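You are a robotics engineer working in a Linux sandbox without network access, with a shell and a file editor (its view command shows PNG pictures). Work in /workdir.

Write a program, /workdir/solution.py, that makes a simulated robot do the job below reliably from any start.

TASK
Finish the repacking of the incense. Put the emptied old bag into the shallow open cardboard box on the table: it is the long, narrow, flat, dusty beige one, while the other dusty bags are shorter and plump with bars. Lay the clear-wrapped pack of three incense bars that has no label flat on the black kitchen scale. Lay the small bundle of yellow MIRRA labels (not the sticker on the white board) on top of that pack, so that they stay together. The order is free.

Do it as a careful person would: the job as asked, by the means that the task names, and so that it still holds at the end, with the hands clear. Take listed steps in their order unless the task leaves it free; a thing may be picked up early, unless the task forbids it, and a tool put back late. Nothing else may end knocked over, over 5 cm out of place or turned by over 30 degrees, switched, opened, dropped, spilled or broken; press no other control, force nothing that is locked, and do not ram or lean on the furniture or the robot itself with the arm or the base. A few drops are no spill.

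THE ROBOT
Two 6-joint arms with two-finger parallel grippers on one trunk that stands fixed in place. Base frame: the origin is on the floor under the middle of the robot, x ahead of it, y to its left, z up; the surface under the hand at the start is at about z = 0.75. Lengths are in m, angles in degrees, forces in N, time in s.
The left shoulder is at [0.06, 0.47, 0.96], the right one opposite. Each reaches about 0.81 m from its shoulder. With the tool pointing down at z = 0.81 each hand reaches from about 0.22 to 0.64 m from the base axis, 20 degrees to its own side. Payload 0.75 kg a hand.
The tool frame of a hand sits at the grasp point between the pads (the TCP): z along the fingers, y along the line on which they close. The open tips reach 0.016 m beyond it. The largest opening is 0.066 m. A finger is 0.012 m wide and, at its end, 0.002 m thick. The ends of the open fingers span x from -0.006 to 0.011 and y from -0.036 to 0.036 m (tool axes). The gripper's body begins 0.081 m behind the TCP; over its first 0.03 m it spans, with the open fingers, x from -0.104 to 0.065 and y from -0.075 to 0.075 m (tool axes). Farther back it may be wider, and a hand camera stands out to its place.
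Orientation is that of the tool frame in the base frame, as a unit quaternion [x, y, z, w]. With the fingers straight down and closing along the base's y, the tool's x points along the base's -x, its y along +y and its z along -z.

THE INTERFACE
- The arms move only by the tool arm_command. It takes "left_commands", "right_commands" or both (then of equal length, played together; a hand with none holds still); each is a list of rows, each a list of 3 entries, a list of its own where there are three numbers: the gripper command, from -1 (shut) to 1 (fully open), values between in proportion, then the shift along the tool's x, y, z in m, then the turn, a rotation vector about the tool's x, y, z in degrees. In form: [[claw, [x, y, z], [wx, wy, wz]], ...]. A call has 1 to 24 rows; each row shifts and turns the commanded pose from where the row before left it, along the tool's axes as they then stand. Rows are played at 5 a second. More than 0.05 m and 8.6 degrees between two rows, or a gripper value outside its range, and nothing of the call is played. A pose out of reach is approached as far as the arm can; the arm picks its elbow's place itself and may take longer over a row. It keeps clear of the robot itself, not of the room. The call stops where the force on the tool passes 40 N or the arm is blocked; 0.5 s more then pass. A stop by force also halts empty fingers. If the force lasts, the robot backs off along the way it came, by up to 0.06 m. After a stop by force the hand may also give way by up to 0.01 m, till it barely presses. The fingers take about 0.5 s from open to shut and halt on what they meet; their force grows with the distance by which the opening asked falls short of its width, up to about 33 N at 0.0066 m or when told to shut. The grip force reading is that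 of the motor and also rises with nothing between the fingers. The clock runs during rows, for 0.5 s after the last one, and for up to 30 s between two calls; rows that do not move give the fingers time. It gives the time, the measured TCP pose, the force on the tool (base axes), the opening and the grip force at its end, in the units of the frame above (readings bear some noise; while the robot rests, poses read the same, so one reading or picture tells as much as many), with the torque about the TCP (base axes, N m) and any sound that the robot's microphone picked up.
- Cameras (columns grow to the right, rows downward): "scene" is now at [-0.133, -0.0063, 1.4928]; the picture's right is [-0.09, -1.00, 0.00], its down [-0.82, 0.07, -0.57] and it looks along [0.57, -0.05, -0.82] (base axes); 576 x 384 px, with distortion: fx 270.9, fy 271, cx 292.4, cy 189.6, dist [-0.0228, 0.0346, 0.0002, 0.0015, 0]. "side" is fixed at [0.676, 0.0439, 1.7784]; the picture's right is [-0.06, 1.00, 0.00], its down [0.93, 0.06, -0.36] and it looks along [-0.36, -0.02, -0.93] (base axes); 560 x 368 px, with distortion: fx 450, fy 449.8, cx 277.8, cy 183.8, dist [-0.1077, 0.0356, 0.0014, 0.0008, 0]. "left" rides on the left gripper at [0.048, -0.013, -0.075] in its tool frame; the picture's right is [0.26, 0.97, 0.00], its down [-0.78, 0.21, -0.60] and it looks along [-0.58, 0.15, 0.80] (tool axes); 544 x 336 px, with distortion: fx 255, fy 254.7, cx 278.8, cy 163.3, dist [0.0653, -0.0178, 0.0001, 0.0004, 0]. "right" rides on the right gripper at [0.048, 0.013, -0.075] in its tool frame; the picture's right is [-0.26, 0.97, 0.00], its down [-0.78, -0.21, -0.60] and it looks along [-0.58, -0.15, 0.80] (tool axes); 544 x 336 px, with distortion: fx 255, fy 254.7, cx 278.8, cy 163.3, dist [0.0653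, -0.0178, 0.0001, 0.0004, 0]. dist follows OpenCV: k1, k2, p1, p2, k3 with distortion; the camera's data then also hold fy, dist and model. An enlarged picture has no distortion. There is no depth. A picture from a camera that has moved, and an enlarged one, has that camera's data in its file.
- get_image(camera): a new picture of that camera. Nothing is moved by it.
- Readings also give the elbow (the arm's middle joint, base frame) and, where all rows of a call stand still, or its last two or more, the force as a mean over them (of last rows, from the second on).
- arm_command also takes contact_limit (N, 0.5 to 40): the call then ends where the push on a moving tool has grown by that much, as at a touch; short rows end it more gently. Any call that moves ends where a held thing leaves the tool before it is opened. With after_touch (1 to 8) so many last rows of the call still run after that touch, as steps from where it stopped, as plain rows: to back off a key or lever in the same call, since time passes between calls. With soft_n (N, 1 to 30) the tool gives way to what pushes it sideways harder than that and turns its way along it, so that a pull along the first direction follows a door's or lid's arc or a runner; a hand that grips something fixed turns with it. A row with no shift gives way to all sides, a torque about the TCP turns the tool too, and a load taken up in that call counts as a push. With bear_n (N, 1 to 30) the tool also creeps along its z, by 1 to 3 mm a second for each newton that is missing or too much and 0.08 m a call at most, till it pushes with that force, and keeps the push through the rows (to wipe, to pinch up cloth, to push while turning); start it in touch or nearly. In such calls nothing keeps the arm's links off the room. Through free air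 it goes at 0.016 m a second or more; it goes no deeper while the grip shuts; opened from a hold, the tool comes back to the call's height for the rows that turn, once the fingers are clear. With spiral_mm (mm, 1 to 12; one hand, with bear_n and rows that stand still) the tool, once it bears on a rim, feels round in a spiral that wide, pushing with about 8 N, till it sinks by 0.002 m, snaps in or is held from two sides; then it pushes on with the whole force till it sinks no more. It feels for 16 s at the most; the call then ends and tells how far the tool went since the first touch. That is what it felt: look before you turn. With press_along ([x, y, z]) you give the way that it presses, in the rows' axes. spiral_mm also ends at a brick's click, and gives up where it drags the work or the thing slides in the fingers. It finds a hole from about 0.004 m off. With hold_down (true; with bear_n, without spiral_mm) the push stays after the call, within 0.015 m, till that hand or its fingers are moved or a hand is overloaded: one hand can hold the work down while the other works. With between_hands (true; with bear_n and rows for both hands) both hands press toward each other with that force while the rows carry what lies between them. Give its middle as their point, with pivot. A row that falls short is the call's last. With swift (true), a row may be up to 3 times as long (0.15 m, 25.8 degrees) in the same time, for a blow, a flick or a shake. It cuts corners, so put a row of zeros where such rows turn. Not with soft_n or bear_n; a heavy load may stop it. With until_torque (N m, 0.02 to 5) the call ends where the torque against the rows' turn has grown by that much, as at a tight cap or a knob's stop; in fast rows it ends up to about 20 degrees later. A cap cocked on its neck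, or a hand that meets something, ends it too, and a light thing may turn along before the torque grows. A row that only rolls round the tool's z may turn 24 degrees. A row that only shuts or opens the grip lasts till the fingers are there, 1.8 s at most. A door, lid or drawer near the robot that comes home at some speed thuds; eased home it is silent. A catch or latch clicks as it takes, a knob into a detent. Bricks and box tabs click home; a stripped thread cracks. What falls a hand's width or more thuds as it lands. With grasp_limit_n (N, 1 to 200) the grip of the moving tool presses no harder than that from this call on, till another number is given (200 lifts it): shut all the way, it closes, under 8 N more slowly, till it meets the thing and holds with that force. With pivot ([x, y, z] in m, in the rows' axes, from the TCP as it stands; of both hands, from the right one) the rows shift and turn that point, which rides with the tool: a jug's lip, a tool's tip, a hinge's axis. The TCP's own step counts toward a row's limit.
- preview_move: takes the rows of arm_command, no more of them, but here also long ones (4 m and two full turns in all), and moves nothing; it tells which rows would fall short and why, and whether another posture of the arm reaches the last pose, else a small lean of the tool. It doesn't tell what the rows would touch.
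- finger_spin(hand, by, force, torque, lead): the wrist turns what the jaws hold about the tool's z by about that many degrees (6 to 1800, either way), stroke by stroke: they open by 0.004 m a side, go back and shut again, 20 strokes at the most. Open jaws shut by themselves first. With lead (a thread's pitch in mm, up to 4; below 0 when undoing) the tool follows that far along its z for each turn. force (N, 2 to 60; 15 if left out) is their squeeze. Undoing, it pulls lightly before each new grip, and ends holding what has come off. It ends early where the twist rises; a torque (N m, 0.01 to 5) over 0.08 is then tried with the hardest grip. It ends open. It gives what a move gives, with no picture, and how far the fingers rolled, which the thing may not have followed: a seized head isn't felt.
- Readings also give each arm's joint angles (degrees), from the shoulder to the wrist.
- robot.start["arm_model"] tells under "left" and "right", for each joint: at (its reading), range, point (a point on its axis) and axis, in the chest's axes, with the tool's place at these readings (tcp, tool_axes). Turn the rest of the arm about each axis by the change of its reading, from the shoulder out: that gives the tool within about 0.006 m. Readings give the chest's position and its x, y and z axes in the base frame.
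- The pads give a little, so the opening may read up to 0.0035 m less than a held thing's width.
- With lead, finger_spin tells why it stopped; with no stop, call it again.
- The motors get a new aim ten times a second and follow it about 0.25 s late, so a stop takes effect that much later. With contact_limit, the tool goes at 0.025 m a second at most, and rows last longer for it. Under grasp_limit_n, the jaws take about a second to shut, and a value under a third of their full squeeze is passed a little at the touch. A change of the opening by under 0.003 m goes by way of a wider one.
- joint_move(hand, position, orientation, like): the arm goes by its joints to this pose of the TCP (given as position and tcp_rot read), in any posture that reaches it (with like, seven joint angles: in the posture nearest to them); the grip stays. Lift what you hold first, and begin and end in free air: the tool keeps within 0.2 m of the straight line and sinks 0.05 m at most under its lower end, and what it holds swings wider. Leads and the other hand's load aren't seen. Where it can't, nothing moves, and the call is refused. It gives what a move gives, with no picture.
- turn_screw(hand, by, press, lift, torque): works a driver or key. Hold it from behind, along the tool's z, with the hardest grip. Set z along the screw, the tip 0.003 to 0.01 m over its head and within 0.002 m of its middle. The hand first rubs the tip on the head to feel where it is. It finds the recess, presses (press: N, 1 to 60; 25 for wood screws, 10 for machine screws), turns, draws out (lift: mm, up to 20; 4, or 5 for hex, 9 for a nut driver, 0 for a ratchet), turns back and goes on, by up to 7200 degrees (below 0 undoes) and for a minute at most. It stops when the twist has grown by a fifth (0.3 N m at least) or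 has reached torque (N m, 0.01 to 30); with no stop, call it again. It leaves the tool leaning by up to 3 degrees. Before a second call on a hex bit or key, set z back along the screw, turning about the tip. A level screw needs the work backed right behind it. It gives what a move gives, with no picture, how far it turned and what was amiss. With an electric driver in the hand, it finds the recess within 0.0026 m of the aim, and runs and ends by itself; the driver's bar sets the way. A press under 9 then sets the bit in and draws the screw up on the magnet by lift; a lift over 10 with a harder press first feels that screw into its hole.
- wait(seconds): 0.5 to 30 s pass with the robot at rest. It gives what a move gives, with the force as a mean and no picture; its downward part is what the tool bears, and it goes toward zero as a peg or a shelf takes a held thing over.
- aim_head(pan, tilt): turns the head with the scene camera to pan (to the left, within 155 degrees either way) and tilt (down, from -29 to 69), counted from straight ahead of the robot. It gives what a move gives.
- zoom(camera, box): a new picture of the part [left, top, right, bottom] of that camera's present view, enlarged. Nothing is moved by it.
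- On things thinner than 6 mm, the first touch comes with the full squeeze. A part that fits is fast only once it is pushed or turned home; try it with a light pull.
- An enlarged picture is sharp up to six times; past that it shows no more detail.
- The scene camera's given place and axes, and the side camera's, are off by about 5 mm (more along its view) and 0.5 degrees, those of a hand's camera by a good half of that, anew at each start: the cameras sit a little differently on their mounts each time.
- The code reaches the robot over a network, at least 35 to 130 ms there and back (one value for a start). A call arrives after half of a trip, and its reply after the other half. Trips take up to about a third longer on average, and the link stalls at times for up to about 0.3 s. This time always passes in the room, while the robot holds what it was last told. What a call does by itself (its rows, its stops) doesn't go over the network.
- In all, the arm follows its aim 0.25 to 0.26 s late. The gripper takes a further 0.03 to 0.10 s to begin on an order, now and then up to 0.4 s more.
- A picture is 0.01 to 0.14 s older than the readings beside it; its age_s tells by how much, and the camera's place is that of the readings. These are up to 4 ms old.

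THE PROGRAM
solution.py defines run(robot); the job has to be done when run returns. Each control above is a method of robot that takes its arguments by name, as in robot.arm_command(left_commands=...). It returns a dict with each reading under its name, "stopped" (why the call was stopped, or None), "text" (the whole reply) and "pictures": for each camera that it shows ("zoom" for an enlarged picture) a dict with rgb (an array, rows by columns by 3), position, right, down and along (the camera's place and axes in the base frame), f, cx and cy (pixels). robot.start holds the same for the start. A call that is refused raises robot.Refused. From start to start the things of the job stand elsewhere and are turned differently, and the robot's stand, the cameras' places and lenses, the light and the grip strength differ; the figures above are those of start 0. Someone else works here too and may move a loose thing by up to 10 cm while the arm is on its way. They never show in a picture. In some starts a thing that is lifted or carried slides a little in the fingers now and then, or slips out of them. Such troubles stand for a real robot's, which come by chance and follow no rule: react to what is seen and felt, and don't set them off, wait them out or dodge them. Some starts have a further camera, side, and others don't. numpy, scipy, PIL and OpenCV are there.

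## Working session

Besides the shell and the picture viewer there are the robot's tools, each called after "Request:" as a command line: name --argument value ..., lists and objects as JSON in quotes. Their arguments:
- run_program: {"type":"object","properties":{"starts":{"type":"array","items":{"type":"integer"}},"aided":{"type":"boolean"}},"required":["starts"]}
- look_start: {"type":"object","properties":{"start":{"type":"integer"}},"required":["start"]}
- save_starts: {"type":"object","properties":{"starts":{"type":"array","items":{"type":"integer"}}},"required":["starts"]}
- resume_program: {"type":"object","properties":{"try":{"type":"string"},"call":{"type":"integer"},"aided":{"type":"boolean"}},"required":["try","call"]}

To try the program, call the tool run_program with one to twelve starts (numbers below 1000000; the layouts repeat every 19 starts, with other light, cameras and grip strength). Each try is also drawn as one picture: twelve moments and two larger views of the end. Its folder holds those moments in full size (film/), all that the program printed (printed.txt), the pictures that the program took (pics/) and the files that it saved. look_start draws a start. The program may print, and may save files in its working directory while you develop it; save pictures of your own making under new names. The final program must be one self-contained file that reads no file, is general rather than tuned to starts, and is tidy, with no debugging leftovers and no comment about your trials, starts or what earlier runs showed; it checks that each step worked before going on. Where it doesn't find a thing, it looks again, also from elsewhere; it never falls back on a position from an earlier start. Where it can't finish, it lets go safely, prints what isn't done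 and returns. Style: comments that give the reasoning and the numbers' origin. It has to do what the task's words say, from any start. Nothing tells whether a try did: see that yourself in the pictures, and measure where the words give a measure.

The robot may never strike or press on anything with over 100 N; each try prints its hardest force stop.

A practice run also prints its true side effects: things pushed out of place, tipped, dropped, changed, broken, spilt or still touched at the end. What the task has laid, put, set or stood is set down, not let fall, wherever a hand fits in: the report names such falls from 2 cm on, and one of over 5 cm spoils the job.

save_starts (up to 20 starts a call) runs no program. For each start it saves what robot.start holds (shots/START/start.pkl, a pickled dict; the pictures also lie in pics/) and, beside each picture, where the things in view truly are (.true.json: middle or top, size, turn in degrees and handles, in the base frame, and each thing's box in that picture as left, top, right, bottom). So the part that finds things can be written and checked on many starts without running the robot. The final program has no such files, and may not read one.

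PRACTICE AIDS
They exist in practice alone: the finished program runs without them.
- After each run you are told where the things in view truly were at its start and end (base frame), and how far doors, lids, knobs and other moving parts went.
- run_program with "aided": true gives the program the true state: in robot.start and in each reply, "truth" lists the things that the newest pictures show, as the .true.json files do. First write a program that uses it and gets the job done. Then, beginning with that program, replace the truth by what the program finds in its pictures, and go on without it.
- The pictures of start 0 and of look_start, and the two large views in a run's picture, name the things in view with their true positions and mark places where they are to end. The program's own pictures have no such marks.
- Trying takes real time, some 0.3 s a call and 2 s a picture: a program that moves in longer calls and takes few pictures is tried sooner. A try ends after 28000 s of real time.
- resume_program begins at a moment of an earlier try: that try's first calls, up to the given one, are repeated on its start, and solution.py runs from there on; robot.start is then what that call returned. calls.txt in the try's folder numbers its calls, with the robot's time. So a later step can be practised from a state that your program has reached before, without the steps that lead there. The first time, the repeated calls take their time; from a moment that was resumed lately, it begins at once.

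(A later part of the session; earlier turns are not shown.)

Request:
run_program --starts '[100,101,102,103,104,105,106,107,108,109,110,111]' --aided true

```text
start 100: the program ran to its end; ended at 48 s after 56 calls; force stops 0; side effects: none; picture: runs/013_start100/film.png
truly, at the start (base frame, m): empty dusty bag middle [0.504, 0.067, 0.756]; order box top [0.418, 0.226, 0.756], turned -89.0 degrees; unlabelled incense pack middle [0.36, -0.135, 0.756], turned 94.0 degrees; kitchen scale pan top [0.468, -0.3, 0.768], turned -90.0 degrees; bundle of mirra labels middle [0.626, -0.117, 0.755], turned -89.0 degrees; kitchen scale middle [0.45, -0.3, 0.759], turned -90.0 degrees; kitchen scale tare button middle [0.364, -0.355, 0.769], slid to -0.0 (shut 0.0, open 0.002); open order box middle [0.418, 0.226, 0.787], turned -89.0 degrees; label slip middle [0.479, 0.065, 0.751], its own corners [[0.455, 0.074, 0.751], [0.456, 0.053, 0.751], [0.504, 0.057, 0.751], [0.502, 0.078, 0.751]], 100% lying open; packing tape roll middle [0.387, -0.471, 0.774], turned -90.0 degrees; sealed bundle of cellophane bags middle [0.404, 0.421, 0.752], its own corners [[0.294, 0.518, 0.753], [0.261, 0.456, 0.753], [0.514, 0.325, 0.752], [0.547, 0.387, 0.753]], 100% lying open; new cellophane bag middle [0.399, 0.427, 0.755]
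truly, at the end (base frame, m): empty dusty bag middle [0.449, 0.192, 0.802]; order box top [0.407, 0.238, 0.757], turned -84.0 degrees; unlabelled incense pack middle [0.469, -0.305, 0.774], turned 138.0 degrees; kitchen scale pan top [0.468, -0.3, 0.768], turned -90.0 degrees; bundle of mirra labels middle [0.514, -0.25, 0.785], turned -52.0 degrees; packing tape roll middle [0.387, -0.471, 0.774], turned -90.0 degrees; kitchen scale tare button middle [0.364, -0.355, 0.769], slid to -0.0 (shut 0.0, open 0.002); new cellophane bag middle [0.398, 0.434, 0.755]; sealed bundle of cellophane bags middle [0.404, 0.421, 0.752], its own corners [[0.294, 0.518, 0.753], [0.261, 0.456, 0.753], [0.514, 0.325, 0.752], [0.547, 0.387, 0.753]], 100% lying open; crumpled empty bag middle [0.398, 0.553, 0.762]; crumpled empty bag middle [0.457, 0.483, 0.757]; kitchen scale middle [0.45, -0.3, 0.759], turned -90.0 degrees; open order box middle [0.407, 0.238, 0.788], turned -84.0 degrees; mobile phone middle [0.525, -0.565, 0.754], turned -82.0 degrees; new cellophane bag middle [0.438, -0.675, 0.75]; label slip middle [0.481, 0.135, 0.819], its own corners [[0.477, 0.154, 0.834], [0.459, 0.145, 0.828], [0.483, 0.128, 0.797], [0.502, 0.13, 0.807]], 68% lying open
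truly, parts that move: kitchen scale tare button slides from 0 (shut) to 2 (open) mm: -0 at the start, -0 to -0 on the way, -0 at the end
TROUBLE stopped in row 6 (right hand): the held thing left the tool; the commanded pose is now the measured one

start 101: the program ran to its end; ended at 55 s after 59 calls; force stops 0; side effects: none; picture: runs/013_start101/film.png
truly, at the start (base frame, m): empty dusty bag middle [0.504, 0.066, 0.756]; order box top [0.418, 0.226, 0.756], turned -89.0 degrees; unlabelled incense pack middle [0.384, -0.078, 0.756], turned 66.0 degrees; kitchen scale pan top [0.468, -0.3, 0.768], turned -90.0 degrees; bundle of mirra labels middle [0.561, -0.073, 0.755], turned -55.0 degrees; open order box middle [0.418, 0.226, 0.787], turned -89.0 degrees; label slip middle [0.479, 0.065, 0.751], its own corners [[0.455, 0.074, 0.751], [0.456, 0.053, 0.751], [0.504, 0.057, 0.751], [0.502, 0.077, 0.751]], 100% lying open; kitchen scale tare button middle [0.364, -0.355, 0.769], slid to -0.0 (shut 0.0, open 0.002); kitchen scale middle [0.45, -0.3, 0.759], turned -90.0 degrees; sealed bundle of cellophane bags middle [0.404, 0.421, 0.752], its own corners [[0.294, 0.518, 0.753], [0.262, 0.456, 0.753], [0.514, 0.324, 0.752], [0.547, 0.387, 0.753]], 100% lying open; new cellophane bag middle [0.399, 0.427, 0.755]; crumpled empty bag middle [0.459, 0.482, 0.757]; packing tape roll middle [0.387, -0.471, 0.774], turned -90.0 degrees; dark brown glass tumbler middle [0.66, 0.375, 0.825], turned -90.0 degrees; pino incense bar middle [0.69, 0.055, 0.756], turned -82.0 degrees
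truly, at the end (base frame, m): empty dusty bag middle [0.484, 0.235, 0.791]; order box top [0.391, 0.231, 0.757], turned -88.0 degrees; unlabelled incense pack middle [0.482, -0.288, 0.774], turned 135.0 degrees; kitchen scale pan top [0.468, -0.3, 0.768], turned -90.0 degrees; bundle of mirra labels middle [0.482, -0.283, 0.785], turned -46.0 degrees; packing tape roll middle [0.387, -0.471, 0.774], turned -90.0 degrees; kitchen scale tare button middle [0.364, -0.355, 0.769], slid to -0.0 (shut 0.0, open 0.002); new cellophane bag middle [0.399, 0.428, 0.755]; sealed bundle of cellophane bags middle [0.404, 0.421, 0.752], its own corners [[0.294, 0.518, 0.753], [0.262, 0.456, 0.753], [0.514, 0.324, 0.752], [0.547, 0.386, 0.753]], 100% lying open; crumpled empty bag middle [0.398, 0.552, 0.762]; crumpled empty bag middle [0.459, 0.482, 0.757]; kitchen scale middle [0.45, -0.3, 0.759], turned -90.0 degrees; open order box middle [0.391, 0.23, 0.788], turned -88.0 degrees; mobile phone middle [0.525, -0.565, 0.754], turned -82.0 degrees; new cellophane bag middle [0.438, -0.675, 0.75]; label slip middle [0.549, 0.228, 0.795], its own corners [[0.54, 0.235, 0.818], [0.532, 0.217, 0.811], [0.558, 0.221, 0.771], [0.567, 0.238, 0.779]], 57% lying open
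truly, parts that move: kitchen scale tare button slides from 0 (shut) to 2 (open) mm: -0 at the start, -0 to -0 on the way, -0 at the end

start 102: the program ran to its end; ended at 37 s after 41 calls; force stops 1, the hardest at 90 N; side effects: old bag is still touched; picture: runs/013_start102/film.png
truly, at the start (base frame, m): empty dusty bag middle [0.504, 0.066, 0.756]; order box top [0.418, 0.226, 0.756], turned -89.0 degrees; unlabelled incense pack middle [0.403, -0.077, 0.756], turned -54.0 degrees; kitchen scale pan top [0.468, -0.3, 0.768], turned -90.0 degrees; bundle of mirra labels middle [0.545, -0.071, 0.755], turned 111.0 degrees; open order box middle [0.418, 0.226, 0.787], turned -89.0 degrees; kitchen scale tare button middle [0.364, -0.355, 0.769], slid to -0.0 (shut 0.0, open 0.002); kitchen scale middle [0.45, -0.3, 0.759], turned -90.0 degrees; label slip middle [0.479, 0.065, 0.751], its own corners [[0.455, 0.074, 0.751], [0.456, 0.053, 0.751], [0.504, 0.057, 0.751], [0.502, 0.077, 0.751]], 100% lying open; packing tape roll middle [0.387, -0.471, 0.774], turned -90.0 degrees; sealed bundle of cellophane bags middle [0.404, 0.421, 0.752], its own corners [[0.294, 0.518, 0.753], [0.262, 0.456, 0.753], [0.514, 0.324, 0.752], [0.547, 0.387, 0.753]], 100% lying open; new cellophane bag middle [0.399, 0.427, 0.755]
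truly, at the end (base frame, m): empty dusty bag middle [0.5, 0.07, 0.777]; order box top [0.417, 0.229, 0.756], turned -89.0 degrees; unlabelled incense pack middle [0.47, -0.296, 0.774], turned -44.0 degrees; kitchen scale pan top [0.468, -0.3, 0.768], turned -90.0 degrees; bundle of mirra labels middle [0.472, -0.288, 0.785], turned 137.0 degrees; label slip middle [0.482, 0.067, 0.783], its own corners [[0.461, 0.079, 0.794], [0.458, 0.058, 0.791], [0.502, 0.056, 0.772], [0.505, 0.076, 0.775]], 100% lying open; open order box middle [0.417, 0.228, 0.787], turned -89.0 degrees; tape strip middle [0.25, -0.021, 0.75], turned -84.0 degrees; pino incense bar middle [0.683, 0.055, 0.756], turned -82.0 degrees; pino incense bar middle [0.687, 0.04, 0.756], turned -82.0 degrees; dusty pino bag middle [0.698, 0.049, 0.757]; packing tape roll middle [0.387, -0.471, 0.774], turned -90.0 degrees; pino label slip middle [0.74, 0.054, 0.762], its own corners [[0.714, 0.068, 0.762], [0.718, 0.034, 0.762], [0.765, 0.04, 0.762], [0.761, 0.074, 0.762]], 100% lying open; kitchen scale tare button middle [0.364, -0.355, 0.769], slid to -0.0 (shut 0.0, open 0.002); sealed bundle of cellophane bags middle [0.404, 0.421, 0.752], its own corners [[0.294, 0.518, 0.753], [0.262, 0.456, 0.753], [0.514, 0.325, 0.752], [0.547, 0.387, 0.753]], 100% lying open; new cellophane bag middle [0.399, 0.427, 0.755]
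truly, parts that move: kitchen scale tare button slides from 0 (shut) to 2 (open) mm: -0 at the start, -0 to -0 on the way, -0 at the end
TROUBLE stopped in row 3 (left hand): the force on the tool passed its limit at 90 N (the readings are from after the stop); the commanded pose is now the measured one

start 103: the program ran to its end; ended at 44 s after 54 calls; force stops 0; side effects: none; picture: runs/013_start103/film.png
truly, at the start (base frame, m): empty dusty bag middle [0.504, 0.116, 0.756]; order box top [0.418, 0.276, 0.756], turned -89.0 degrees; unlabelled incense pack middle [0.417, -0.047, 0.756], turned 97.0 degrees; kitchen scale pan top [0.468, -0.25, 0.768], turned -90.0 degrees; bundle of mirra labels middle [0.46, 0.035, 0.755], turned -143.0 degrees; kitchen scale middle [0.45, -0.25, 0.759], turned -90.0 degrees; kitchen scale tare button middle [0.364, -0.305, 0.769], slid to -0.0 (shut 0.0, open 0.002); open order box middle [0.418, 0.276, 0.787], turned -89.0 degrees; label slip middle [0.479, 0.115, 0.751], its own corners [[0.455, 0.124, 0.751], [0.456, 0.103, 0.751], [0.504, 0.107, 0.751], [0.502, 0.127, 0.751]], 100% lying open; packing tape roll middle [0.387, -0.421, 0.774], turned -90.0 degrees; sealed bundle of cellophane bags middle [0.404, 0.471, 0.752], its own corners [[0.294, 0.568, 0.753], [0.262, 0.506, 0.753], [0.514, 0.374, 0.752], [0.547, 0.437, 0.753]], 100% lying open; new cellophane bag middle [0.399, 0.477, 0.755]; mobile phone middle [0.525, -0.515, 0.754], turned -82.0 degrees; wide copal incense bar middle [0.743, -0.174, 0.756], turned -83.0 degrees; pino incense bar middle [0.691, 0.105, 0.756], turned -82.0 degrees
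truly, at the end (base frame, m): empty dusty bag middle [0.426, 0.231, 0.815]; order box top [0.416, 0.279, 0.757], turned -88.0 degrees; unlabelled incense pack middle [0.468, -0.247, 0.774], turned 135.0 degrees; kitchen scale pan top [0.468, -0.25, 0.768], turned -90.0 degrees; bundle of mirra labels middle [0.383, -0.018, 0.755], turned -159.0 degrees; packing tape roll middle [0.387, -0.421, 0.774], turned -90.0 degrees; new cellophane bag middle [0.399, 0.477, 0.755]; sealed bundle of cellophane bags middle [0.404, 0.471, 0.752], its own corners [[0.294, 0.568, 0.753], [0.262, 0.506, 0.753], [0.514, 0.375, 0.752], [0.547, 0.437, 0.753]], 100% lying open; kitchen scale tare button middle [0.364, -0.305, 0.769], slid to -0.0 (shut 0.0, open 0.002); crumpled empty bag middle [0.398, 0.602, 0.762]; crumpled empty bag middle [0.459, 0.532, 0.757]; open order box middle [0.416, 0.279, 0.788], turned -88.0 degrees; new cellophane bag middle [0.438, -0.625, 0.75]; mobile phone middle [0.525, -0.515, 0.754], turned -82.0 degrees; kitchen scale middle [0.45, -0.25, 0.759], turned -90.0 degrees; label slip middle [0.449, 0.174, 0.826], its own corners [[0.443, 0.194, 0.84], [0.426, 0.185, 0.831], [0.455, 0.161, 0.805], [0.472, 0.165, 0.818]], 78% lying open
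truly, parts that move: kitchen scale tare button slides from 0 (shut) to 2 (open) mm: -0 at the start, -0 to -0 on the way, -0 at the end
TROUBLE no hold

start 104: the program ran to its end; ended at 28 s after 23 calls; force stops 1, the hardest at 40 N; side effects: old bag is still touched; picture: runs/013_start104/film.png
truly, at the start (base frame, m): empty dusty bag middle [0.504, 0.067, 0.756]; order box top [0.418, 0.226, 0.756], turned -89.0 degrees; unlabelled incense pack middle [0.375, -0.096, 0.756], turned -2.0 degrees; kitchen scale pan top [0.468, -0.3, 0.768], turned -90.0 degrees; bundle of mirra labels middle [0.622, -0.085, 0.755], turned -9.0 degrees; open order box middle [0.418, 0.226, 0.787], turned -89.0 degrees; label slip middle [0.479, 0.065, 0.751], its own corners [[0.455, 0.074, 0.751], [0.456, 0.053, 0.751], [0.504, 0.057, 0.751], [0.502, 0.078, 0.751]], 100% lying open; kitchen scale tare button middle [0.364, -0.355, 0.769], slid to -0.0 (shut 0.0, open 0.002); kitchen scale middle [0.45, -0.3, 0.759], turned -90.0 degrees; packing tape roll middle [0.387, -0.471, 0.774], turned -90.0 degrees; sealed bundle of cellophane bags middle [0.404, 0.421, 0.752], its own corners [[0.294, 0.518, 0.753], [0.261, 0.456, 0.753], [0.514, 0.325, 0.752], [0.547, 0.387, 0.753]], 100% lying open; new cellophane bag middle [0.399, 0.427, 0.755]
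truly, at the end (base frame, m): empty dusty bag middle [0.505, 0.063, 0.78]; order box top [0.418, 0.226, 0.756], turned -89.0 degrees; unlabelled incense pack middle [0.299, -0.088, 0.756], turned -2.0 degrees; kitchen scale pan top [0.468, -0.3, 0.768], turned -90.0 degrees; bundle of mirra labels middle [0.622, -0.085, 0.755], turned -9.0 degrees; label slip middle [0.489, 0.06, 0.782], its own corners [[0.467, 0.068, 0.794], [0.469, 0.047, 0.792], [0.512, 0.052, 0.771], [0.509, 0.073, 0.772]], 100% lying open; open order box middle [0.418, 0.226, 0.787], turned -89.0 degrees; tape strip middle [0.25, -0.021, 0.75], turned -84.0 degrees; pino incense bar middle [0.683, 0.055, 0.756], turned -81.0 degrees; pino incense bar middle [0.688, 0.04, 0.756], turned -81.0 degrees; dusty pino bag middle [0.699, 0.049, 0.757]; packing tape roll middle [0.387, -0.471, 0.774], turned -90.0 degrees; pino label slip middle [0.738, 0.054, 0.763], its own corners [[0.715, 0.072, 0.763], [0.713, 0.038, 0.762], [0.761, 0.036, 0.762], [0.763, 0.07, 0.763]], 100% lying open; kitchen scale tare button middle [0.364, -0.355, 0.769], slid to -0.0 (shut 0.0, open 0.002); kitchen scale middle [0.45, -0.3, 0.759], turned -90.0 degrees; rosa incense bar middle [0.787, 0.014, 0.756], turned -84.0 degrees
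truly, parts that move: kitchen scale tare button slides from 0 (shut) to 2 (open) mm: -0 at the start, -0 to -0 on the way, -0 at the end
TROUBLE no hold
TROUBLE stopped in row 4 (left hand): the force on the tool passed its limit at 40 N (the readings are from after the stop); the commanded pose is now the measured one

start 105: the program ran to its end; ended at 40 s after 41 calls; force stops 1, the hardest at 40 N; side effects: old bag is still touched; picture: runs/013_start105/film.png
truly, at the start (base frame, m): empty dusty bag middle [0.504, 0.066, 0.756]; order box top [0.418, 0.226, 0.756], turned -89.0 degrees; unlabelled incense pack middle [0.394, -0.082, 0.756], turned -29.0 degrees; kitchen scale pan top [0.468, -0.3, 0.768], turned -90.0 degrees; bundle of mirra labels middle [0.544, -0.059, 0.755], turned -165.0 degrees; kitchen scale middle [0.45, -0.3, 0.759], turned -90.0 degrees; open order box middle [0.418, 0.226, 0.787], turned -89.0 degrees; kitchen scale tare button middle [0.364, -0.355, 0.769], slid to -0.0 (shut 0.0, open 0.002); label slip middle [0.479, 0.065, 0.751], its own corners [[0.455, 0.074, 0.751], [0.456, 0.053, 0.751], [0.504, 0.057, 0.751], [0.502, 0.077, 0.751]], 100% lying open; packing tape roll middle [0.387, -0.471, 0.774], turned -90.0 degrees; sealed bundle of cellophane bags middle [0.404, 0.421, 0.752], its own corners [[0.294, 0.518, 0.753], [0.262, 0.456, 0.753], [0.514, 0.324, 0.752], [0.547, 0.387, 0.753]], 100% lying open; new cellophane bag middle [0.399, 0.427, 0.755]; wide copal incense bar middle [0.743, -0.224, 0.756], turned -83.0 degrees; crumpled empty bag middle [0.459, 0.482, 0.757]
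truly, at the end (base frame, m): empty dusty bag middle [0.505, 0.071, 0.781]; order box top [0.417, 0.227, 0.757], turned -89.0 degrees; unlabelled incense pack middle [0.472, -0.295, 0.774], turned -44.0 degrees; kitchen scale pan top [0.468, -0.3, 0.768], turned -90.0 degrees; bundle of mirra labels middle [0.472, -0.294, 0.785], turned -135.0 degrees; label slip middle [0.49, 0.065, 0.787], its own corners [[0.469, 0.076, 0.799], [0.469, 0.055, 0.798], [0.512, 0.055, 0.777], [0.512, 0.076, 0.777]], 100% lying open; open order box middle [0.418, 0.226, 0.787], turned -89.0 degrees; tape strip middle [0.25, -0.021, 0.75], turned -84.0 degrees; pino incense bar middle [0.685, 0.055, 0.756], turned -82.0 degrees; pino incense bar middle [0.689, 0.04, 0.756], turned -82.0 degrees; dusty pino bag middle [0.699, 0.049, 0.757]; packing tape roll middle [0.387, -0.471, 0.774], turned -90.0 degrees; pino label slip middle [0.744, 0.054, 0.762], its own corners [[0.718, 0.068, 0.762], [0.722, 0.035, 0.762], [0.769, 0.04, 0.762], [0.766, 0.073, 0.762]], 100% lying open; kitchen scale tare button middle [0.364, -0.355, 0.769], slid to -0.0 (shut 0.0, open 0.002); sealed bundle of cellophane bags middle [0.404, 0.421, 0.752], its own corners [[0.294, 0.518, 0.753], [0.262, 0.456, 0.753], [0.514, 0.325, 0.752], [0.547, 0.387, 0.753]], 100% lying open; new cellophane bag middle [0.399, 0.427, 0.755]
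truly, parts that move: kitchen scale tare button slides from 0 (shut) to 2 (open) mm: -0 at the start, -0 to -0 on the way, -0 at the end
TROUBLE stopped in row 3 (left hand): the force on the tool passed its limit at 40 N (the readings are from after the stop); the commanded pose is now the measured one

start 106: the program ran to its end; ended at 51 s after 59 calls; force stops 0; side effects: none; picture: runs/013_start106/film.png
truly, at the start (base frame, m): empty dusty bag middle [0.504, 0.066, 0.756]; order box top [0.418, 0.226, 0.756], turned -89.0 degrees; unlabelled incense pack middle [0.404, -0.146, 0.756], turned 92.0 degrees; kitchen scale pan top [0.468, -0.3, 0.768], turned -90.0 degrees; bundle of mirra labels middle [0.457, -0.076, 0.755], turned 95.0 degrees; kitchen scale middle [0.45, -0.3, 0.759], turned -90.0 degrees; kitchen scale tare button middle [0.364, -0.355, 0.769], slid to -0.0 (shut 0.0, open 0.002); open order box middle [0.418, 0.226, 0.787], turned -89.0 degrees; label slip middle [0.479, 0.065, 0.751], its own corners [[0.455, 0.074, 0.751], [0.456, 0.053, 0.751], [0.504, 0.057, 0.751], [0.502, 0.077, 0.751]], 100% lying open; packing tape roll middle [0.387, -0.471, 0.774], turned -90.0 degrees; wide copal incense bar middle [0.743, -0.224, 0.756], turned -83.0 degrees; sealed bundle of cellophane bags middle [0.404, 0.421, 0.752], its own corners [[0.294, 0.518, 0.753], [0.262, 0.456, 0.753], [0.514, 0.324, 0.752], [0.547, 0.387, 0.753]], 100% lying open
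truly, at the end (base frame, m): empty dusty bag middle [0.436, 0.176, 0.805]; order box top [0.418, 0.226, 0.756], turned -89.0 degrees; unlabelled incense pack middle [0.471, -0.295, 0.774], turned 137.0 degrees; kitchen scale pan top [0.468, -0.3, 0.768], turned -90.0 degrees; bundle of mirra labels middle [0.471, -0.293, 0.785], turned 137.0 degrees; packing tape roll middle [0.387, -0.471, 0.774], turned -90.0 degrees; kitchen scale tare button middle [0.364, -0.355, 0.769], slid to -0.0 (shut 0.0, open 0.002); new cellophane bag middle [0.399, 0.427, 0.755]; sealed bundle of cellophane bags middle [0.404, 0.421, 0.752], its own corners [[0.294, 0.518, 0.753], [0.262, 0.456, 0.753], [0.514, 0.324, 0.752], [0.547, 0.387, 0.753]], 100% lying open; crumpled empty bag middle [0.398, 0.552, 0.762]; crumpled empty bag middle [0.459, 0.482, 0.757]; kitchen scale middle [0.45, -0.3, 0.759], turned -90.0 degrees; open order box middle [0.418, 0.226, 0.787], turned -89.0 degrees; mobile phone middle [0.525, -0.565, 0.754], turned -82.0 degrees; new cellophane bag middle [0.438, -0.675, 0.75]; label slip middle [0.458, 0.122, 0.825], its own corners [[0.454, 0.144, 0.836], [0.437, 0.136, 0.828], [0.463, 0.107, 0.806], [0.48, 0.113, 0.816]], 84% lying open
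truly, parts that move: kitchen scale tare button slides from 0 (shut) to 2 (open) mm: -0 at the start, -0 to -0 on the way, -0 at the end

start 107: the program ran to its end; ended at 24 s after 23 calls; force stops 1, the hardest at 81 N; side effects: old bag is still touched; picture: runs/013_start107/film.png
truly, at the start (base frame, m): empty dusty bag middle [0.554, 0.217, 0.756]; order box top [0.468, 0.376, 0.756], turned -89.0 degrees; unlabelled incense pack middle [0.379, 0.015, 0.756], turned 69.0 degrees; kitchen scale pan top [0.518, -0.15, 0.768], turned -90.0 degrees; bundle of mirra labels middle [0.617, 0.122, 0.755], turned -101.0 degrees; open order box middle [0.468, 0.376, 0.787], turned -89.0 degrees; label slip middle [0.529, 0.215, 0.751], its own corners [[0.505, 0.224, 0.751], [0.506, 0.203, 0.751], [0.554, 0.207, 0.751], [0.552, 0.228, 0.751]], 100% lying open; kitchen scale tare button middle [0.414, -0.205, 0.769], slid to -0.0 (shut 0.0, open 0.002); kitchen scale middle [0.5, -0.15, 0.759], turned -90.0 degrees; packing tape roll middle [0.437, -0.321, 0.774], turned -90.0 degrees
truly, at the end (base frame, m): empty dusty bag middle [0.594, 0.232, 0.903]; order box top [0.468, 0.376, 0.756], turned -89.0 degrees; unlabelled incense pack middle [0.387, 0.033, 0.756], turned 68.0 degrees; kitchen scale pan top [0.518, -0.15, 0.768], turned -90.0 degrees; bundle of mirra labels middle [0.617, 0.122, 0.755], turned -101.0 degrees; label slip middle [0.595, 0.222, 0.869], its own corners [[0.602, 0.229, 0.893], [0.592, 0.211, 0.892], [0.589, 0.215, 0.845], [0.599, 0.233, 0.845]], 19% lying open; pino incense bar middle [0.668, 0.21, 0.776], turned -98.0 degrees; dusty pino bag middle [0.68, 0.203, 0.773]; pino incense bar middle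 [0.667, 0.196, 0.77], turned -98.0 degrees; open order box middle [0.468, 0.376, 0.787], turned -89.0 degrees; pino label slip middle [0.77, 0.201, 0.761], its own corners [[0.746, 0.214, 0.771], [0.75, 0.18, 0.767], [0.795, 0.187, 0.751], [0.79, 0.221, 0.755]], 100% lying open; canela incense bar middle [0.84, 0.273, 0.756], turned -79.0 degrees; rosa incense bar middle [0.837, 0.164, 0.756], turned -84.0 degrees; canela incense bar middle [0.845, 0.26, 0.756], turned -79.0 degrees; rosa incense bar middle [0.841, 0.15, 0.756], turned -84.0 degrees; dusty canela bag middle [0.855, 0.269, 0.757]
truly, parts that move: kitchen scale tare button slides from 0 (shut) to 2 (open) mm: -0 at the start, -0 to -0 on the way, -0 at the end
TROUBLE no hold
TROUBLE stopped in row 11 (left hand): the force on the tool passed its limit at 81 N (the readings are from after the stop); the commanded pose is now the measured one

start 108: the program ran to its end; ended at 31 s after 24 calls; force stops 1, the hardest at 40 N; side effects: old bag is still touched; unlabelled incense pack was let fall 2 cm into its place; picture: runs/013_start108/film.png
truly, at the start (base frame, m): empty dusty bag middle [0.504, 0.066, 0.756]; order box top [0.418, 0.226, 0.756], turned -89.0 degrees; unlabelled incense pack middle [0.361, -0.134, 0.756], turned -84.0 degrees; kitchen scale pan top [0.468, -0.3, 0.768], turned -90.0 degrees; bundle of mirra labels middle [0.59, -0.117, 0.755], turned -73.0 degrees; open order box middle [0.418, 0.226, 0.787], turned -89.0 degrees; label slip middle [0.479, 0.065, 0.751], its own corners [[0.455, 0.074, 0.751], [0.456, 0.053, 0.751], [0.504, 0.057, 0.751], [0.502, 0.077, 0.751]], 100% lying open; kitchen scale tare button middle [0.364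, -0.355, 0.769], slid to -0.0 (shut 0.0, open 0.002); kitchen scale middle [0.45, -0.3, 0.759], turned -90.0 degrees; packing tape roll middle [0.387, -0.471, 0.774], turned -90.0 degrees; sealed bundle of cellophane bags middle [0.404, 0.421, 0.752], its own corners [[0.294, 0.518, 0.753], [0.262, 0.456, 0.753], [0.514, 0.324, 0.752], [0.547, 0.387, 0.753]], 100% lying open; new cellophane bag middle [0.399, 0.427, 0.755]
truly, at the end (base frame, m): empty dusty bag middle [0.539, 0.074, 0.856]; order box top [0.418, 0.226, 0.756], turned -89.0 degrees; unlabelled incense pack middle [0.417, -0.231, 0.774], turned -54.0 degrees; kitchen scale pan top [0.468, -0.3, 0.768], turned -90.0 degrees; bundle of mirra labels middle [0.59, -0.117, 0.755], turned -73.0 degrees; label slip middle [0.539, 0.063, 0.872], its own corners [[0.539, 0.069, 0.898], [0.526, 0.053, 0.893], [0.539, 0.058, 0.847], [0.552, 0.074, 0.852]], 27% lying open; pino incense bar middle [0.661, 0.057, 0.76], turned -84.0 degrees; open order box middle [0.418, 0.226, 0.787], turned -89.0 degrees; pino incense bar middle [0.664, 0.042, 0.757], turned -84.0 degrees; dusty pino bag middle [0.673, 0.049, 0.76]; pino label slip middle [0.724, 0.051, 0.763], its own corners [[0.696, 0.062, 0.765], [0.705, 0.029, 0.762], [0.751, 0.041, 0.762], [0.743, 0.074, 0.765]], 100% lying open; packing tape roll middle [0.387, -0.471, 0.774], turned -90.0 degrees; tape strip middle [0.25, -0.021, 0.75], turned -84.0 degrees; kitchen scale tare button middle [0.364, -0.355, 0.769], slid to -0.0 (shut 0.0, open 0.002); rosa incense bar middle [0.787, 0.014, 0.756], turned -84.0 degrees; canela incense bar middle [0.79, 0.123, 0.756], turned -79.0 degrees
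truly, parts that move: kitchen scale tare button slides from 0 (shut) to 2 (open) mm: -0 at the start, -0 to -0 on the way, -0 at the end
TROUBLE stopped in row 5 (right hand): the held thing left the tool; the commanded pose is now the measured one
TROUBLE stopped in row 8 (left hand): the force on the tool passed its limit at 40 N (the readings are from after the stop); the commanded pose is now the measured one

start 109: the program ran to its end; ended at 43 s after 41 calls; force stops 1, the hardest at 69 N; side effects: old bag is still touched; picture: runs/013_start109/film.png
truly, at the start (base frame, m): empty dusty bag middle [0.504, 0.066, 0.756]; order box top [0.418, 0.226, 0.756], turned -89.0 degrees; unlabelled incense pack middle [0.45, -0.063, 0.756], turned 171.0 degrees; kitchen scale pan top [0.468, -0.3, 0.768], turned -90.0 degrees; bundle of mirra labels middle [0.584, -0.116, 0.755], turned 140.0 degrees; open order box middle [0.418, 0.226, 0.787], turned -89.0 degrees; label slip middle [0.479, 0.065, 0.751], its own corners [[0.455, 0.074, 0.751], [0.456, 0.053, 0.751], [0.504, 0.057, 0.751], [0.502, 0.077, 0.751]], 100% lying open; kitchen scale middle [0.45, -0.3, 0.759], turned -90.0 degrees; kitchen scale tare button middle [0.364, -0.355, 0.769], slid to -0.0 (shut 0.0, open 0.002); sealed bundle of cellophane bags middle [0.404, 0.421, 0.752], its own corners [[0.294, 0.518, 0.753], [0.262, 0.456, 0.753], [0.514, 0.324, 0.752], [0.547, 0.387, 0.753]], 100% lying open; new cellophane bag middle [0.399, 0.427, 0.755]; packing tape roll middle [0.387, -0.471, 0.774], turned -90.0 degrees; pino incense bar middle [0.69, 0.055, 0.756], turned -82.0 degrees; pino incense bar middle [0.695, 0.039, 0.756], turned -82.0 degrees;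 dusty pino bag middle [0.705, 0.049, 0.757]
truly, at the end (base frame, m): empty dusty bag middle [0.574, 0.088, 0.921]; order box top [0.418, 0.226, 0.756], turned -89.0 degrees; unlabelled incense pack middle [0.465, -0.297, 0.774], turned 135.0 degrees; kitchen scale pan top [0.468, -0.3, 0.768], turned -90.0 degrees; bundle of mirra labels middle [0.468, -0.294, 0.785], turned 136.0 degrees; label slip middle [0.568, 0.087, 0.859], its own corners [[0.573, 0.098, 0.882], [0.569, 0.078, 0.883], [0.562, 0.075, 0.836], [0.566, 0.096, 0.834]], 24% lying open; pino incense bar middle [0.64, 0.066, 0.785], turned -100.0 degrees; dusty pino bag middle [0.642, 0.06, 0.783]; pino incense bar middle [0.632, 0.053, 0.78], turned -98.0 degrees; pino label slip middle [0.682, 0.051, 0.774], its own corners [[0.663, 0.07, 0.787], [0.656, 0.039, 0.776], [0.701, 0.033, 0.762], [0.708, 0.065, 0.772]], 100% lying open; open order box middle [0.418, 0.226, 0.787], turned -89.0 degrees; packing tape roll middle [0.387, -0.471, 0.774], turned -90.0 degrees; kitchen scale tare button middle [0.364, -0.355, 0.769], slid to -0.0 (shut 0.0, open 0.002); canela incense bar middle [0.79, 0.123, 0.756], turned -79.0 degrees; canela incense bar middle [0.795, 0.109, 0.756], turned -79.0 degrees; rosa incense bar middle [0.787, 0.014, 0.756], turned -84.0 degrees
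truly, parts that move: kitchen scale tare button slides from 0 (shut) to 2 (open) mm: -0 at the start, -0 to -0 on the way, -0 at the end
TROUBLE stopped in row 10 (left hand): the force on the tool passed its limit at 69 N (the readings are from after the stop); the commanded pose is now the measured one

start 110: the program ran to its end; ended at 50 s after 54 calls; force stops 0; side effects: none; picture: runs/013_start110/film.png
truly, at the start (base frame, m): empty dusty bag middle [0.554, 0.117, 0.756]; order box top [0.456, 0.272, 0.756], turned -92.0 degrees; unlabelled incense pack middle [0.454, -0.057, 0.756], turned -38.0 degrees; kitchen scale pan top [0.518, -0.25, 0.768], turned -90.0 degrees; bundle of mirra labels middle [0.638, -0.105, 0.755], turned -2.0 degrees; open order box middle [0.456, 0.272, 0.787], turned -92.0 degrees; kitchen scale tare button middle [0.414, -0.305, 0.769], slid to -0.0 (shut 0.0, open 0.002); label slip middle [0.529, 0.115, 0.751], its own corners [[0.505, 0.124, 0.751], [0.506, 0.103, 0.751], [0.554, 0.107, 0.751], [0.552, 0.128, 0.751]], 100% lying open; kitchen scale middle [0.5, -0.25, 0.759], turned -90.0 degrees; packing tape roll middle [0.437, -0.421, 0.774], turned -90.0 degrees; sealed bundle of cellophane bags middle [0.454, 0.471, 0.752], its own corners [[0.344, 0.568, 0.753], [0.311, 0.506, 0.753], [0.564, 0.375, 0.752], [0.597, 0.437, 0.753]], 100% lying open; new cellophane bag middle [0.449, 0.477, 0.755]; crumpled empty bag middle [0.509, 0.532, 0.757]; pino incense bar middle [0.74, 0.105, 0.756], turned -82.0 degrees
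truly, at the end (base frame, m): empty dusty bag middle [0.51, 0.256, 0.798]; order box top [0.455, 0.272, 0.756], turned -92.0 degrees; unlabelled incense pack middle [0.523, -0.249, 0.774], turned -46.0 degrees; kitchen scale pan top [0.518, -0.25, 0.768], turned -90.0 degrees; bundle of mirra labels middle [0.643, -0.098, 0.755], turned -4.0 degrees; packing tape roll middle [0.437, -0.421, 0.774], turned -90.0 degrees; new cellophane bag middle [0.449, 0.477, 0.755]; kitchen scale tare button middle [0.414, -0.305, 0.769], slid to -0.0 (shut 0.0, open 0.002); sealed bundle of cellophane bags middle [0.454, 0.471, 0.752], its own corners [[0.344, 0.568, 0.753], [0.311, 0.506, 0.753], [0.564, 0.375, 0.752], [0.597, 0.437, 0.753]], 100% lying open; crumpled empty bag middle [0.448, 0.603, 0.762]; open order box middle [0.455, 0.272, 0.787], turned -92.0 degrees; crumpled empty bag middle [0.509, 0.532, 0.757]; new cellophane bag middle [0.488, -0.625, 0.75]; kitchen scale middle [0.5, -0.25, 0.759], turned -90.0 degrees; mobile phone middle [0.575, -0.515, 0.754], turned -82.0 degrees; label slip middle [0.587, 0.234, 0.821], its own corners [[0.572, 0.255, 0.824], [0.562, 0.237, 0.828], [0.599, 0.212, 0.814], [0.61, 0.23, 0.809]], 100% lying open
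truly, parts that move: kitchen scale tare button slides from 0 (shut) to 2 (open) mm: -0 at the start, -0 to -0 on the way, -0 at the end
TROUBLE no hold

start 111: the program ran to its end; ended at 44 s after 44 calls; force stops 1, the hardest at 71 N; side effects: old bag is still touched; picture: runs/013_start111/film.png
truly, at the start (base frame, m): empty dusty bag middle [0.554, 0.067, 0.756]; order box top [0.468, 0.226, 0.756], turned -89.0 degrees; unlabelled incense pack middle [0.438, -0.093, 0.756], turned -106.0 degrees; kitchen scale pan top [0.518, -0.3, 0.768], turned -90.0 degrees; bundle of mirra labels middle [0.63, -0.118, 0.755], turned -166.0 degrees; open order box middle [0.468, 0.226, 0.787], turned -89.0 degrees; label slip middle [0.529, 0.065, 0.751], its own corners [[0.505, 0.074, 0.751], [0.506, 0.053, 0.751], [0.554, 0.057, 0.751], [0.552, 0.078, 0.751]], 100% lying open; kitchen scale tare button middle [0.414, -0.355, 0.769], slid to -0.0 (shut 0.0, open 0.002); kitchen scale middle [0.5, -0.3, 0.759], turned -90.0 degrees; sealed bundle of cellophane bags middle [0.454, 0.421, 0.752], its own corners [[0.344, 0.518, 0.753], [0.311, 0.456, 0.753], [0.564, 0.325, 0.752], [0.597, 0.387, 0.753]], 100% lying open; new cellophane bag middle [0.449, 0.427, 0.755]
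truly, at the end (base frame, m): empty dusty bag middle [0.608, 0.127, 0.926]; order box top [0.468, 0.226, 0.756], turned -89.0 degrees; unlabelled incense pack middle [0.548, -0.271, 0.774], turned -46.0 degrees; kitchen scale pan top [0.518, -0.3, 0.768], turned -90.0 degrees; bundle of mirra labels middle [0.545, -0.266, 0.785], turned -133.0 degrees; label slip middle [0.611, 0.12, 0.891], its own corners [[0.612, 0.128, 0.916], [0.604, 0.108, 0.913], [0.61, 0.112, 0.866], [0.618, 0.131, 0.868]], 18% lying open; pino incense bar middle [0.688, 0.087, 0.786], turned -122.0 degrees; dusty pino bag middle [0.692, 0.079, 0.784]; pino incense bar middle [0.679, 0.076, 0.78], turned -122.0 degrees; open order box middle [0.468, 0.226, 0.787], turned -89.0 degrees; pino label slip middle [0.739, 0.054, 0.772], its own corners [[0.724, 0.076, 0.787], [0.71, 0.05, 0.77], [0.753, 0.032, 0.759], [0.767, 0.06, 0.774]], 99% lying open; packing tape roll middle [0.437, -0.471, 0.774], turned -90.0 degrees; dark brown glass tumbler middle [0.71, 0.375, 0.825], turned -90.0 degrees; kitchen scale tare button middle [0.414, -0.355, 0.769], slid to -0.0 (shut 0.0, open 0.002); canela incense bar middle [0.84, 0.123, 0.756], turned -79.0 degrees; canela incense bar middle [0.845, 0.11, 0.756], turned -79.0 degrees
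truly, parts that move: kitchen scale tare button slides from 0 (shut) to 2 (open) mm: -0 at the start, -0 to -0 on the way, -0 at the end
TROUBLE stopped in row 4 (left hand): the force on the tool passed its limit at 71 N (the readings are from after the stop); the commanded pose is now the measured one
```

```bash
cd /workdir; for d in runs/013_start*; do n=${d##*start}; cp $d/rec.pkl data/a$n.pkl; cp $d/log.txt data/a$n.log; done; du -sh data; for n in 102 104 105 107 108 109 111; do echo == $n; sed -n '/^bag/,$p' runs/013_start$n/log.txt | grep -v '^    ' | cut -c1-175; done
```

```text
149M	data
== 102
bag [0.4181 0.0582] 5.453918888591256 0 (0.98, 0.13, 0.2)
l t=30.9 p=[0.4223 0.0575 0.8844] err=[ 1.7 -0.9  8.4] h=5 a=0 F=[4.1, -3.0, 5.6] gap=0.066 
l t=31.9 p=[0.4233 0.0573 0.8102] err=[ 2.7 -1.1  9.2] h=5 a=0 F=[3.5, -3.4, 4.8] gap=0.0519 
l t=33.6 p=[0.4231 0.0568 0.7644] err=[ 2.5 -1.6 -3.6] h=5 a=0 F=[11.8, -12.7, -1.3] gap=0.0518 
   landed -1.6
l t=35.1 p=[0.4199 0.0622 0.7949] err=[ -5.7   3.3 -21.1] h=5 a=0 F=[-2.8, 1.8, -8.1] gap=0.0014 
l t=36.8 p=[0.4203 0.0625 0.7967] err=[-161.7  -29.7 -202.7] h=-39 a=31 F=[-5.3, 3.7, 0.0] gap=0.0014 stopped in row 3 (left hand): the force on the tool passed its limit at 9
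TROUBLE stopped in row 3 (left hand): the force on the tool passed its limit at 90 N (the readings are from after the stop); the commanded pose is now the measured one
== 104
bag [0.4181 0.0582] 5.453918888591256 0 (1.04, 0.07, 0.18)
l t=18.2 p=[0.4206 0.0565 0.8858] err=[-0.  -1.9  9.8] h=5 a=0 F=[2.3, -1.4, 5.3] gap=0.0659 
l t=19.3 p=[0.4208 0.056  0.8091] err=[ 0.2 -2.4  8.1] h=5 a=0 F=[1.2, -2.2, 5.2] gap=0.0521 
l t=21.1 p=[0.4205 0.0565 0.7671] err=[-0.1 -1.9 -0.9] h=5 a=0 F=[-3.7, 3.3, 0.2] gap=0.0521 
   landed 1.1
l t=27.1 p=[0.4168 0.0602 0.7897] err=[ -8.8   1.3 -26.3] h=5 a=0 F=[0.9, -5.2, -9.5] gap=0.002 
l t=28.4 p=[0.4271 0.0614 0.8094] err=[-153.7  -31.7 -250. ] h=-39 a=37 F=[5.5, -4.4, 2.8] gap=0.002 stopped in row 4 (left hand): the force on the tool passed its limit at 40
TROUBLE stopped in row 4 (left hand): the force on the tool passed its limit at 40 N (the readings are from after the stop); the commanded pose is now the measured one
== 105
bag [0.4181 0.0582] 5.453918888591256 0 (1.01, 0.1, 0.22)
l t=33.5 p=[0.4204 0.0568 0.8842] err=[-0.2 -1.6  8.2] h=5 a=0 F=[2.3, -1.9, 4.5] gap=0.066 
l t=34.6 p=[0.4215 0.055  0.8093] err=[ 0.9 -3.4  8.3] h=5 a=0 F=[3.3, -3.5, 4.0] gap=0.0522 
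l t=36.4 p=[0.4224 0.0544 0.7674] err=[ 1.8 -4.  -0.6] h=5 a=0 F=[-3.9, 4.1, 0.9] gap=0.0527 
   landed 1.4
l t=38.6 p=[0.4211 0.0607 0.7944] err=[ -4.5   1.8 -21.6] h=5 a=0 F=[-0.6, 0.7, -7.6] gap=0.0014 
l t=39.9 p=[0.4272 0.0603 0.809 ] err=[-154.2  -32.3 -220.4] h=-39 a=34 F=[3.1, -2.8, 3.3] gap=0.0014 stopped in row 3 (left hand): the force on the tool passed its limit at 4
TROUBLE stopped in row 3 (left hand): the force on the tool passed its limit at 40 N (the readings are from after the stop); the commanded pose is now the measured one
== 107
bag [0.4681 0.2082] 5.453918888591252 0 (1.04, 0.1, 0.2)
l t=17.0 p=[0.4725 0.2079 0.8828] err=[ 1.9 -0.5  6.8] h=5 a=0 F=[2.0, -1.3, 5.1] gap=0.066 
l t=18.0 p=[0.4733 0.2067 0.8082] err=[ 2.7 -1.7  7.2] h=5 a=0 F=[3.7, -1.2, 5.4] gap=0.0518 
l t=19.7 p=[0.4728 0.207  0.7659] err=[ 2.2 -1.4 -2.1] h=5 a=0 F=[6.1, -4.0, -1.2] gap=0.0518 
   landed -0.1
l t=21.4 p=[0.47   0.2101 0.7986] err=[ -5.6   1.2 -17.4] h=5 a=0 F=[-2.4, 0.8, -8.2] gap=0.0016 
l t=24.1 p=[0.5915 0.2286 0.9859] err=[-40.3 -13.7 -73.5] h=-39 a=32 F=[3.7, 10.5, 0.7] gap=0.0016 stopped in row 11 (left hand): the force on the tool passed its limit at 81 
TROUBLE stopped in row 11 (left hand): the force on the tool passed its limit at 81 N (the readings are from after the stop); the commanded pose is now the measured one
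== 108
bag [0.4181 0.0582] 5.453918888591256 0 (0.98, 0.13, 0.2)
l t=19.2 p=[0.4233 0.0571 0.8801] err=[ 2.7 -1.3  4.1] h=5 a=0 F=[3.1, -2.2, 5.3] gap=0.066 
l t=20.4 p=[0.4229 0.056  0.8054] err=[ 2.3 -2.4  4.4] h=5 a=0 F=[4.3, -2.9, 5.2] gap=0.0521 
l t=22.1 p=[0.4231 0.0554 0.7674] err=[ 2.5 -3.  -0.6] h=5 a=0 F=[0.2, 1.9, 2.8] gap=0.052 
   landed 1.4
l t=28.2 p=[0.4197 0.0614 0.7902] err=[ -5.9   2.5 -25.8] h=5 a=0 F=[-2.7, 0.7, -8.5] gap=0.0017 
l t=30.5 p=[0.5022 0.0683 0.9274] err=[-79.8 -23.9 -72. ] h=-39 a=31 F=[3.4, -3.0, 1.6] gap=0.0017 stopped in row 8 (left hand): the force on the tool passed its limit at 40 N
TROUBLE stopped in row 8 (left hand): the force on the tool passed its limit at 40 N (the readings are from after the stop); the commanded pose is now the measured one
== 109
bag [0.4181 0.0582] 5.453918888591256 0 (1.01, 0.14, 0.21)
l t=31.4 p=[0.4236 0.0577 0.8874] err=[ 3.  -0.7 11.4] h=5 a=0 F=[3.9, -4.1, 5.2] gap=0.0662 
l t=32.4 p=[0.4237 0.0555 0.8116] err=[ 3.1 -2.9 10.6] h=5 a=0 F=[4.3, -4.6, 4.0] gap=0.052 
l t=34.1 p=[0.4227 0.0572 0.767 ] err=[ 2.1 -1.2 -1. ] h=5 a=0 F=[-0.7, 0.8, -0.1] gap=0.052 
   landed 1.0
l t=40.1 p=[0.4198 0.0634 0.7978] err=[ -5.8   4.5 -18.2] h=5 a=0 F=[-2.9, 2.8, -7.1] gap=0.0018 
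l t=43.1 p=[0.577 0.089 0.999] err=[ -4.4  -3.6 -30.4] h=-39 a=34 F=[7.3, -5.2, 1.6] gap=0.0019 stopped in row 10 (left hand): the force on the tool passed its limit at 69 N (
TROUBLE stopped in row 10 (left hand): the force on the tool passed its limit at 69 N (the readings are from after the stop); the commanded pose is now the measured one
== 111
bag [0.4681 0.0582] 5.453918888591258 4 (1.01, 0.1, 0.22)
l t=34.7 p=[0.4713 0.0572 0.8854] err=[ 1.8 -1.1  8.7] h=5 a=4 F=[3.5, -3.6, 5.5] gap=0.0658 
l t=36.0 p=[0.4717 0.0563 0.8103] err=[ 2.2 -2.   8.6] h=5 a=4 F=[4.0, -3.6, 4.7] gap=0.0519 
l t=37.8 p=[0.4722 0.056  0.767 ] err=[ 2.7 -2.3 -1.7] h=5 a=4 F=[13.6, -13.5, -0.6] gap=0.0518 
   landed 0.3
l t=39.5 p=[0.4684 0.0628 0.794 ] err=[ -6.1   4.  -22.7] h=5 a=4 F=[-1.8, 0.6, -8.2] gap=0.0013 
l t=42.3 p=[0.6284 0.0935 1.0042] err=[ -0.9  -0.8 -24.9] h=-39 a=45 F=[-2.5, 1.2, -6.1] gap=0.0013 
l t=44.1 p=[0.5911 0.1241 1.0071] err=[ 75.2 -63.2 -19.8] h=-39 a=5 F=[3.7, -2.7, 6.9] gap=0.0013 stopped in row 4 (left hand): the force on the tool passed its limit at 71 N 
TROUBLE stopped in row 4 (left hand): the force on the tool passed its limit at 71 N (the readings are from after the stop); the commanded pose is now the measured one
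```

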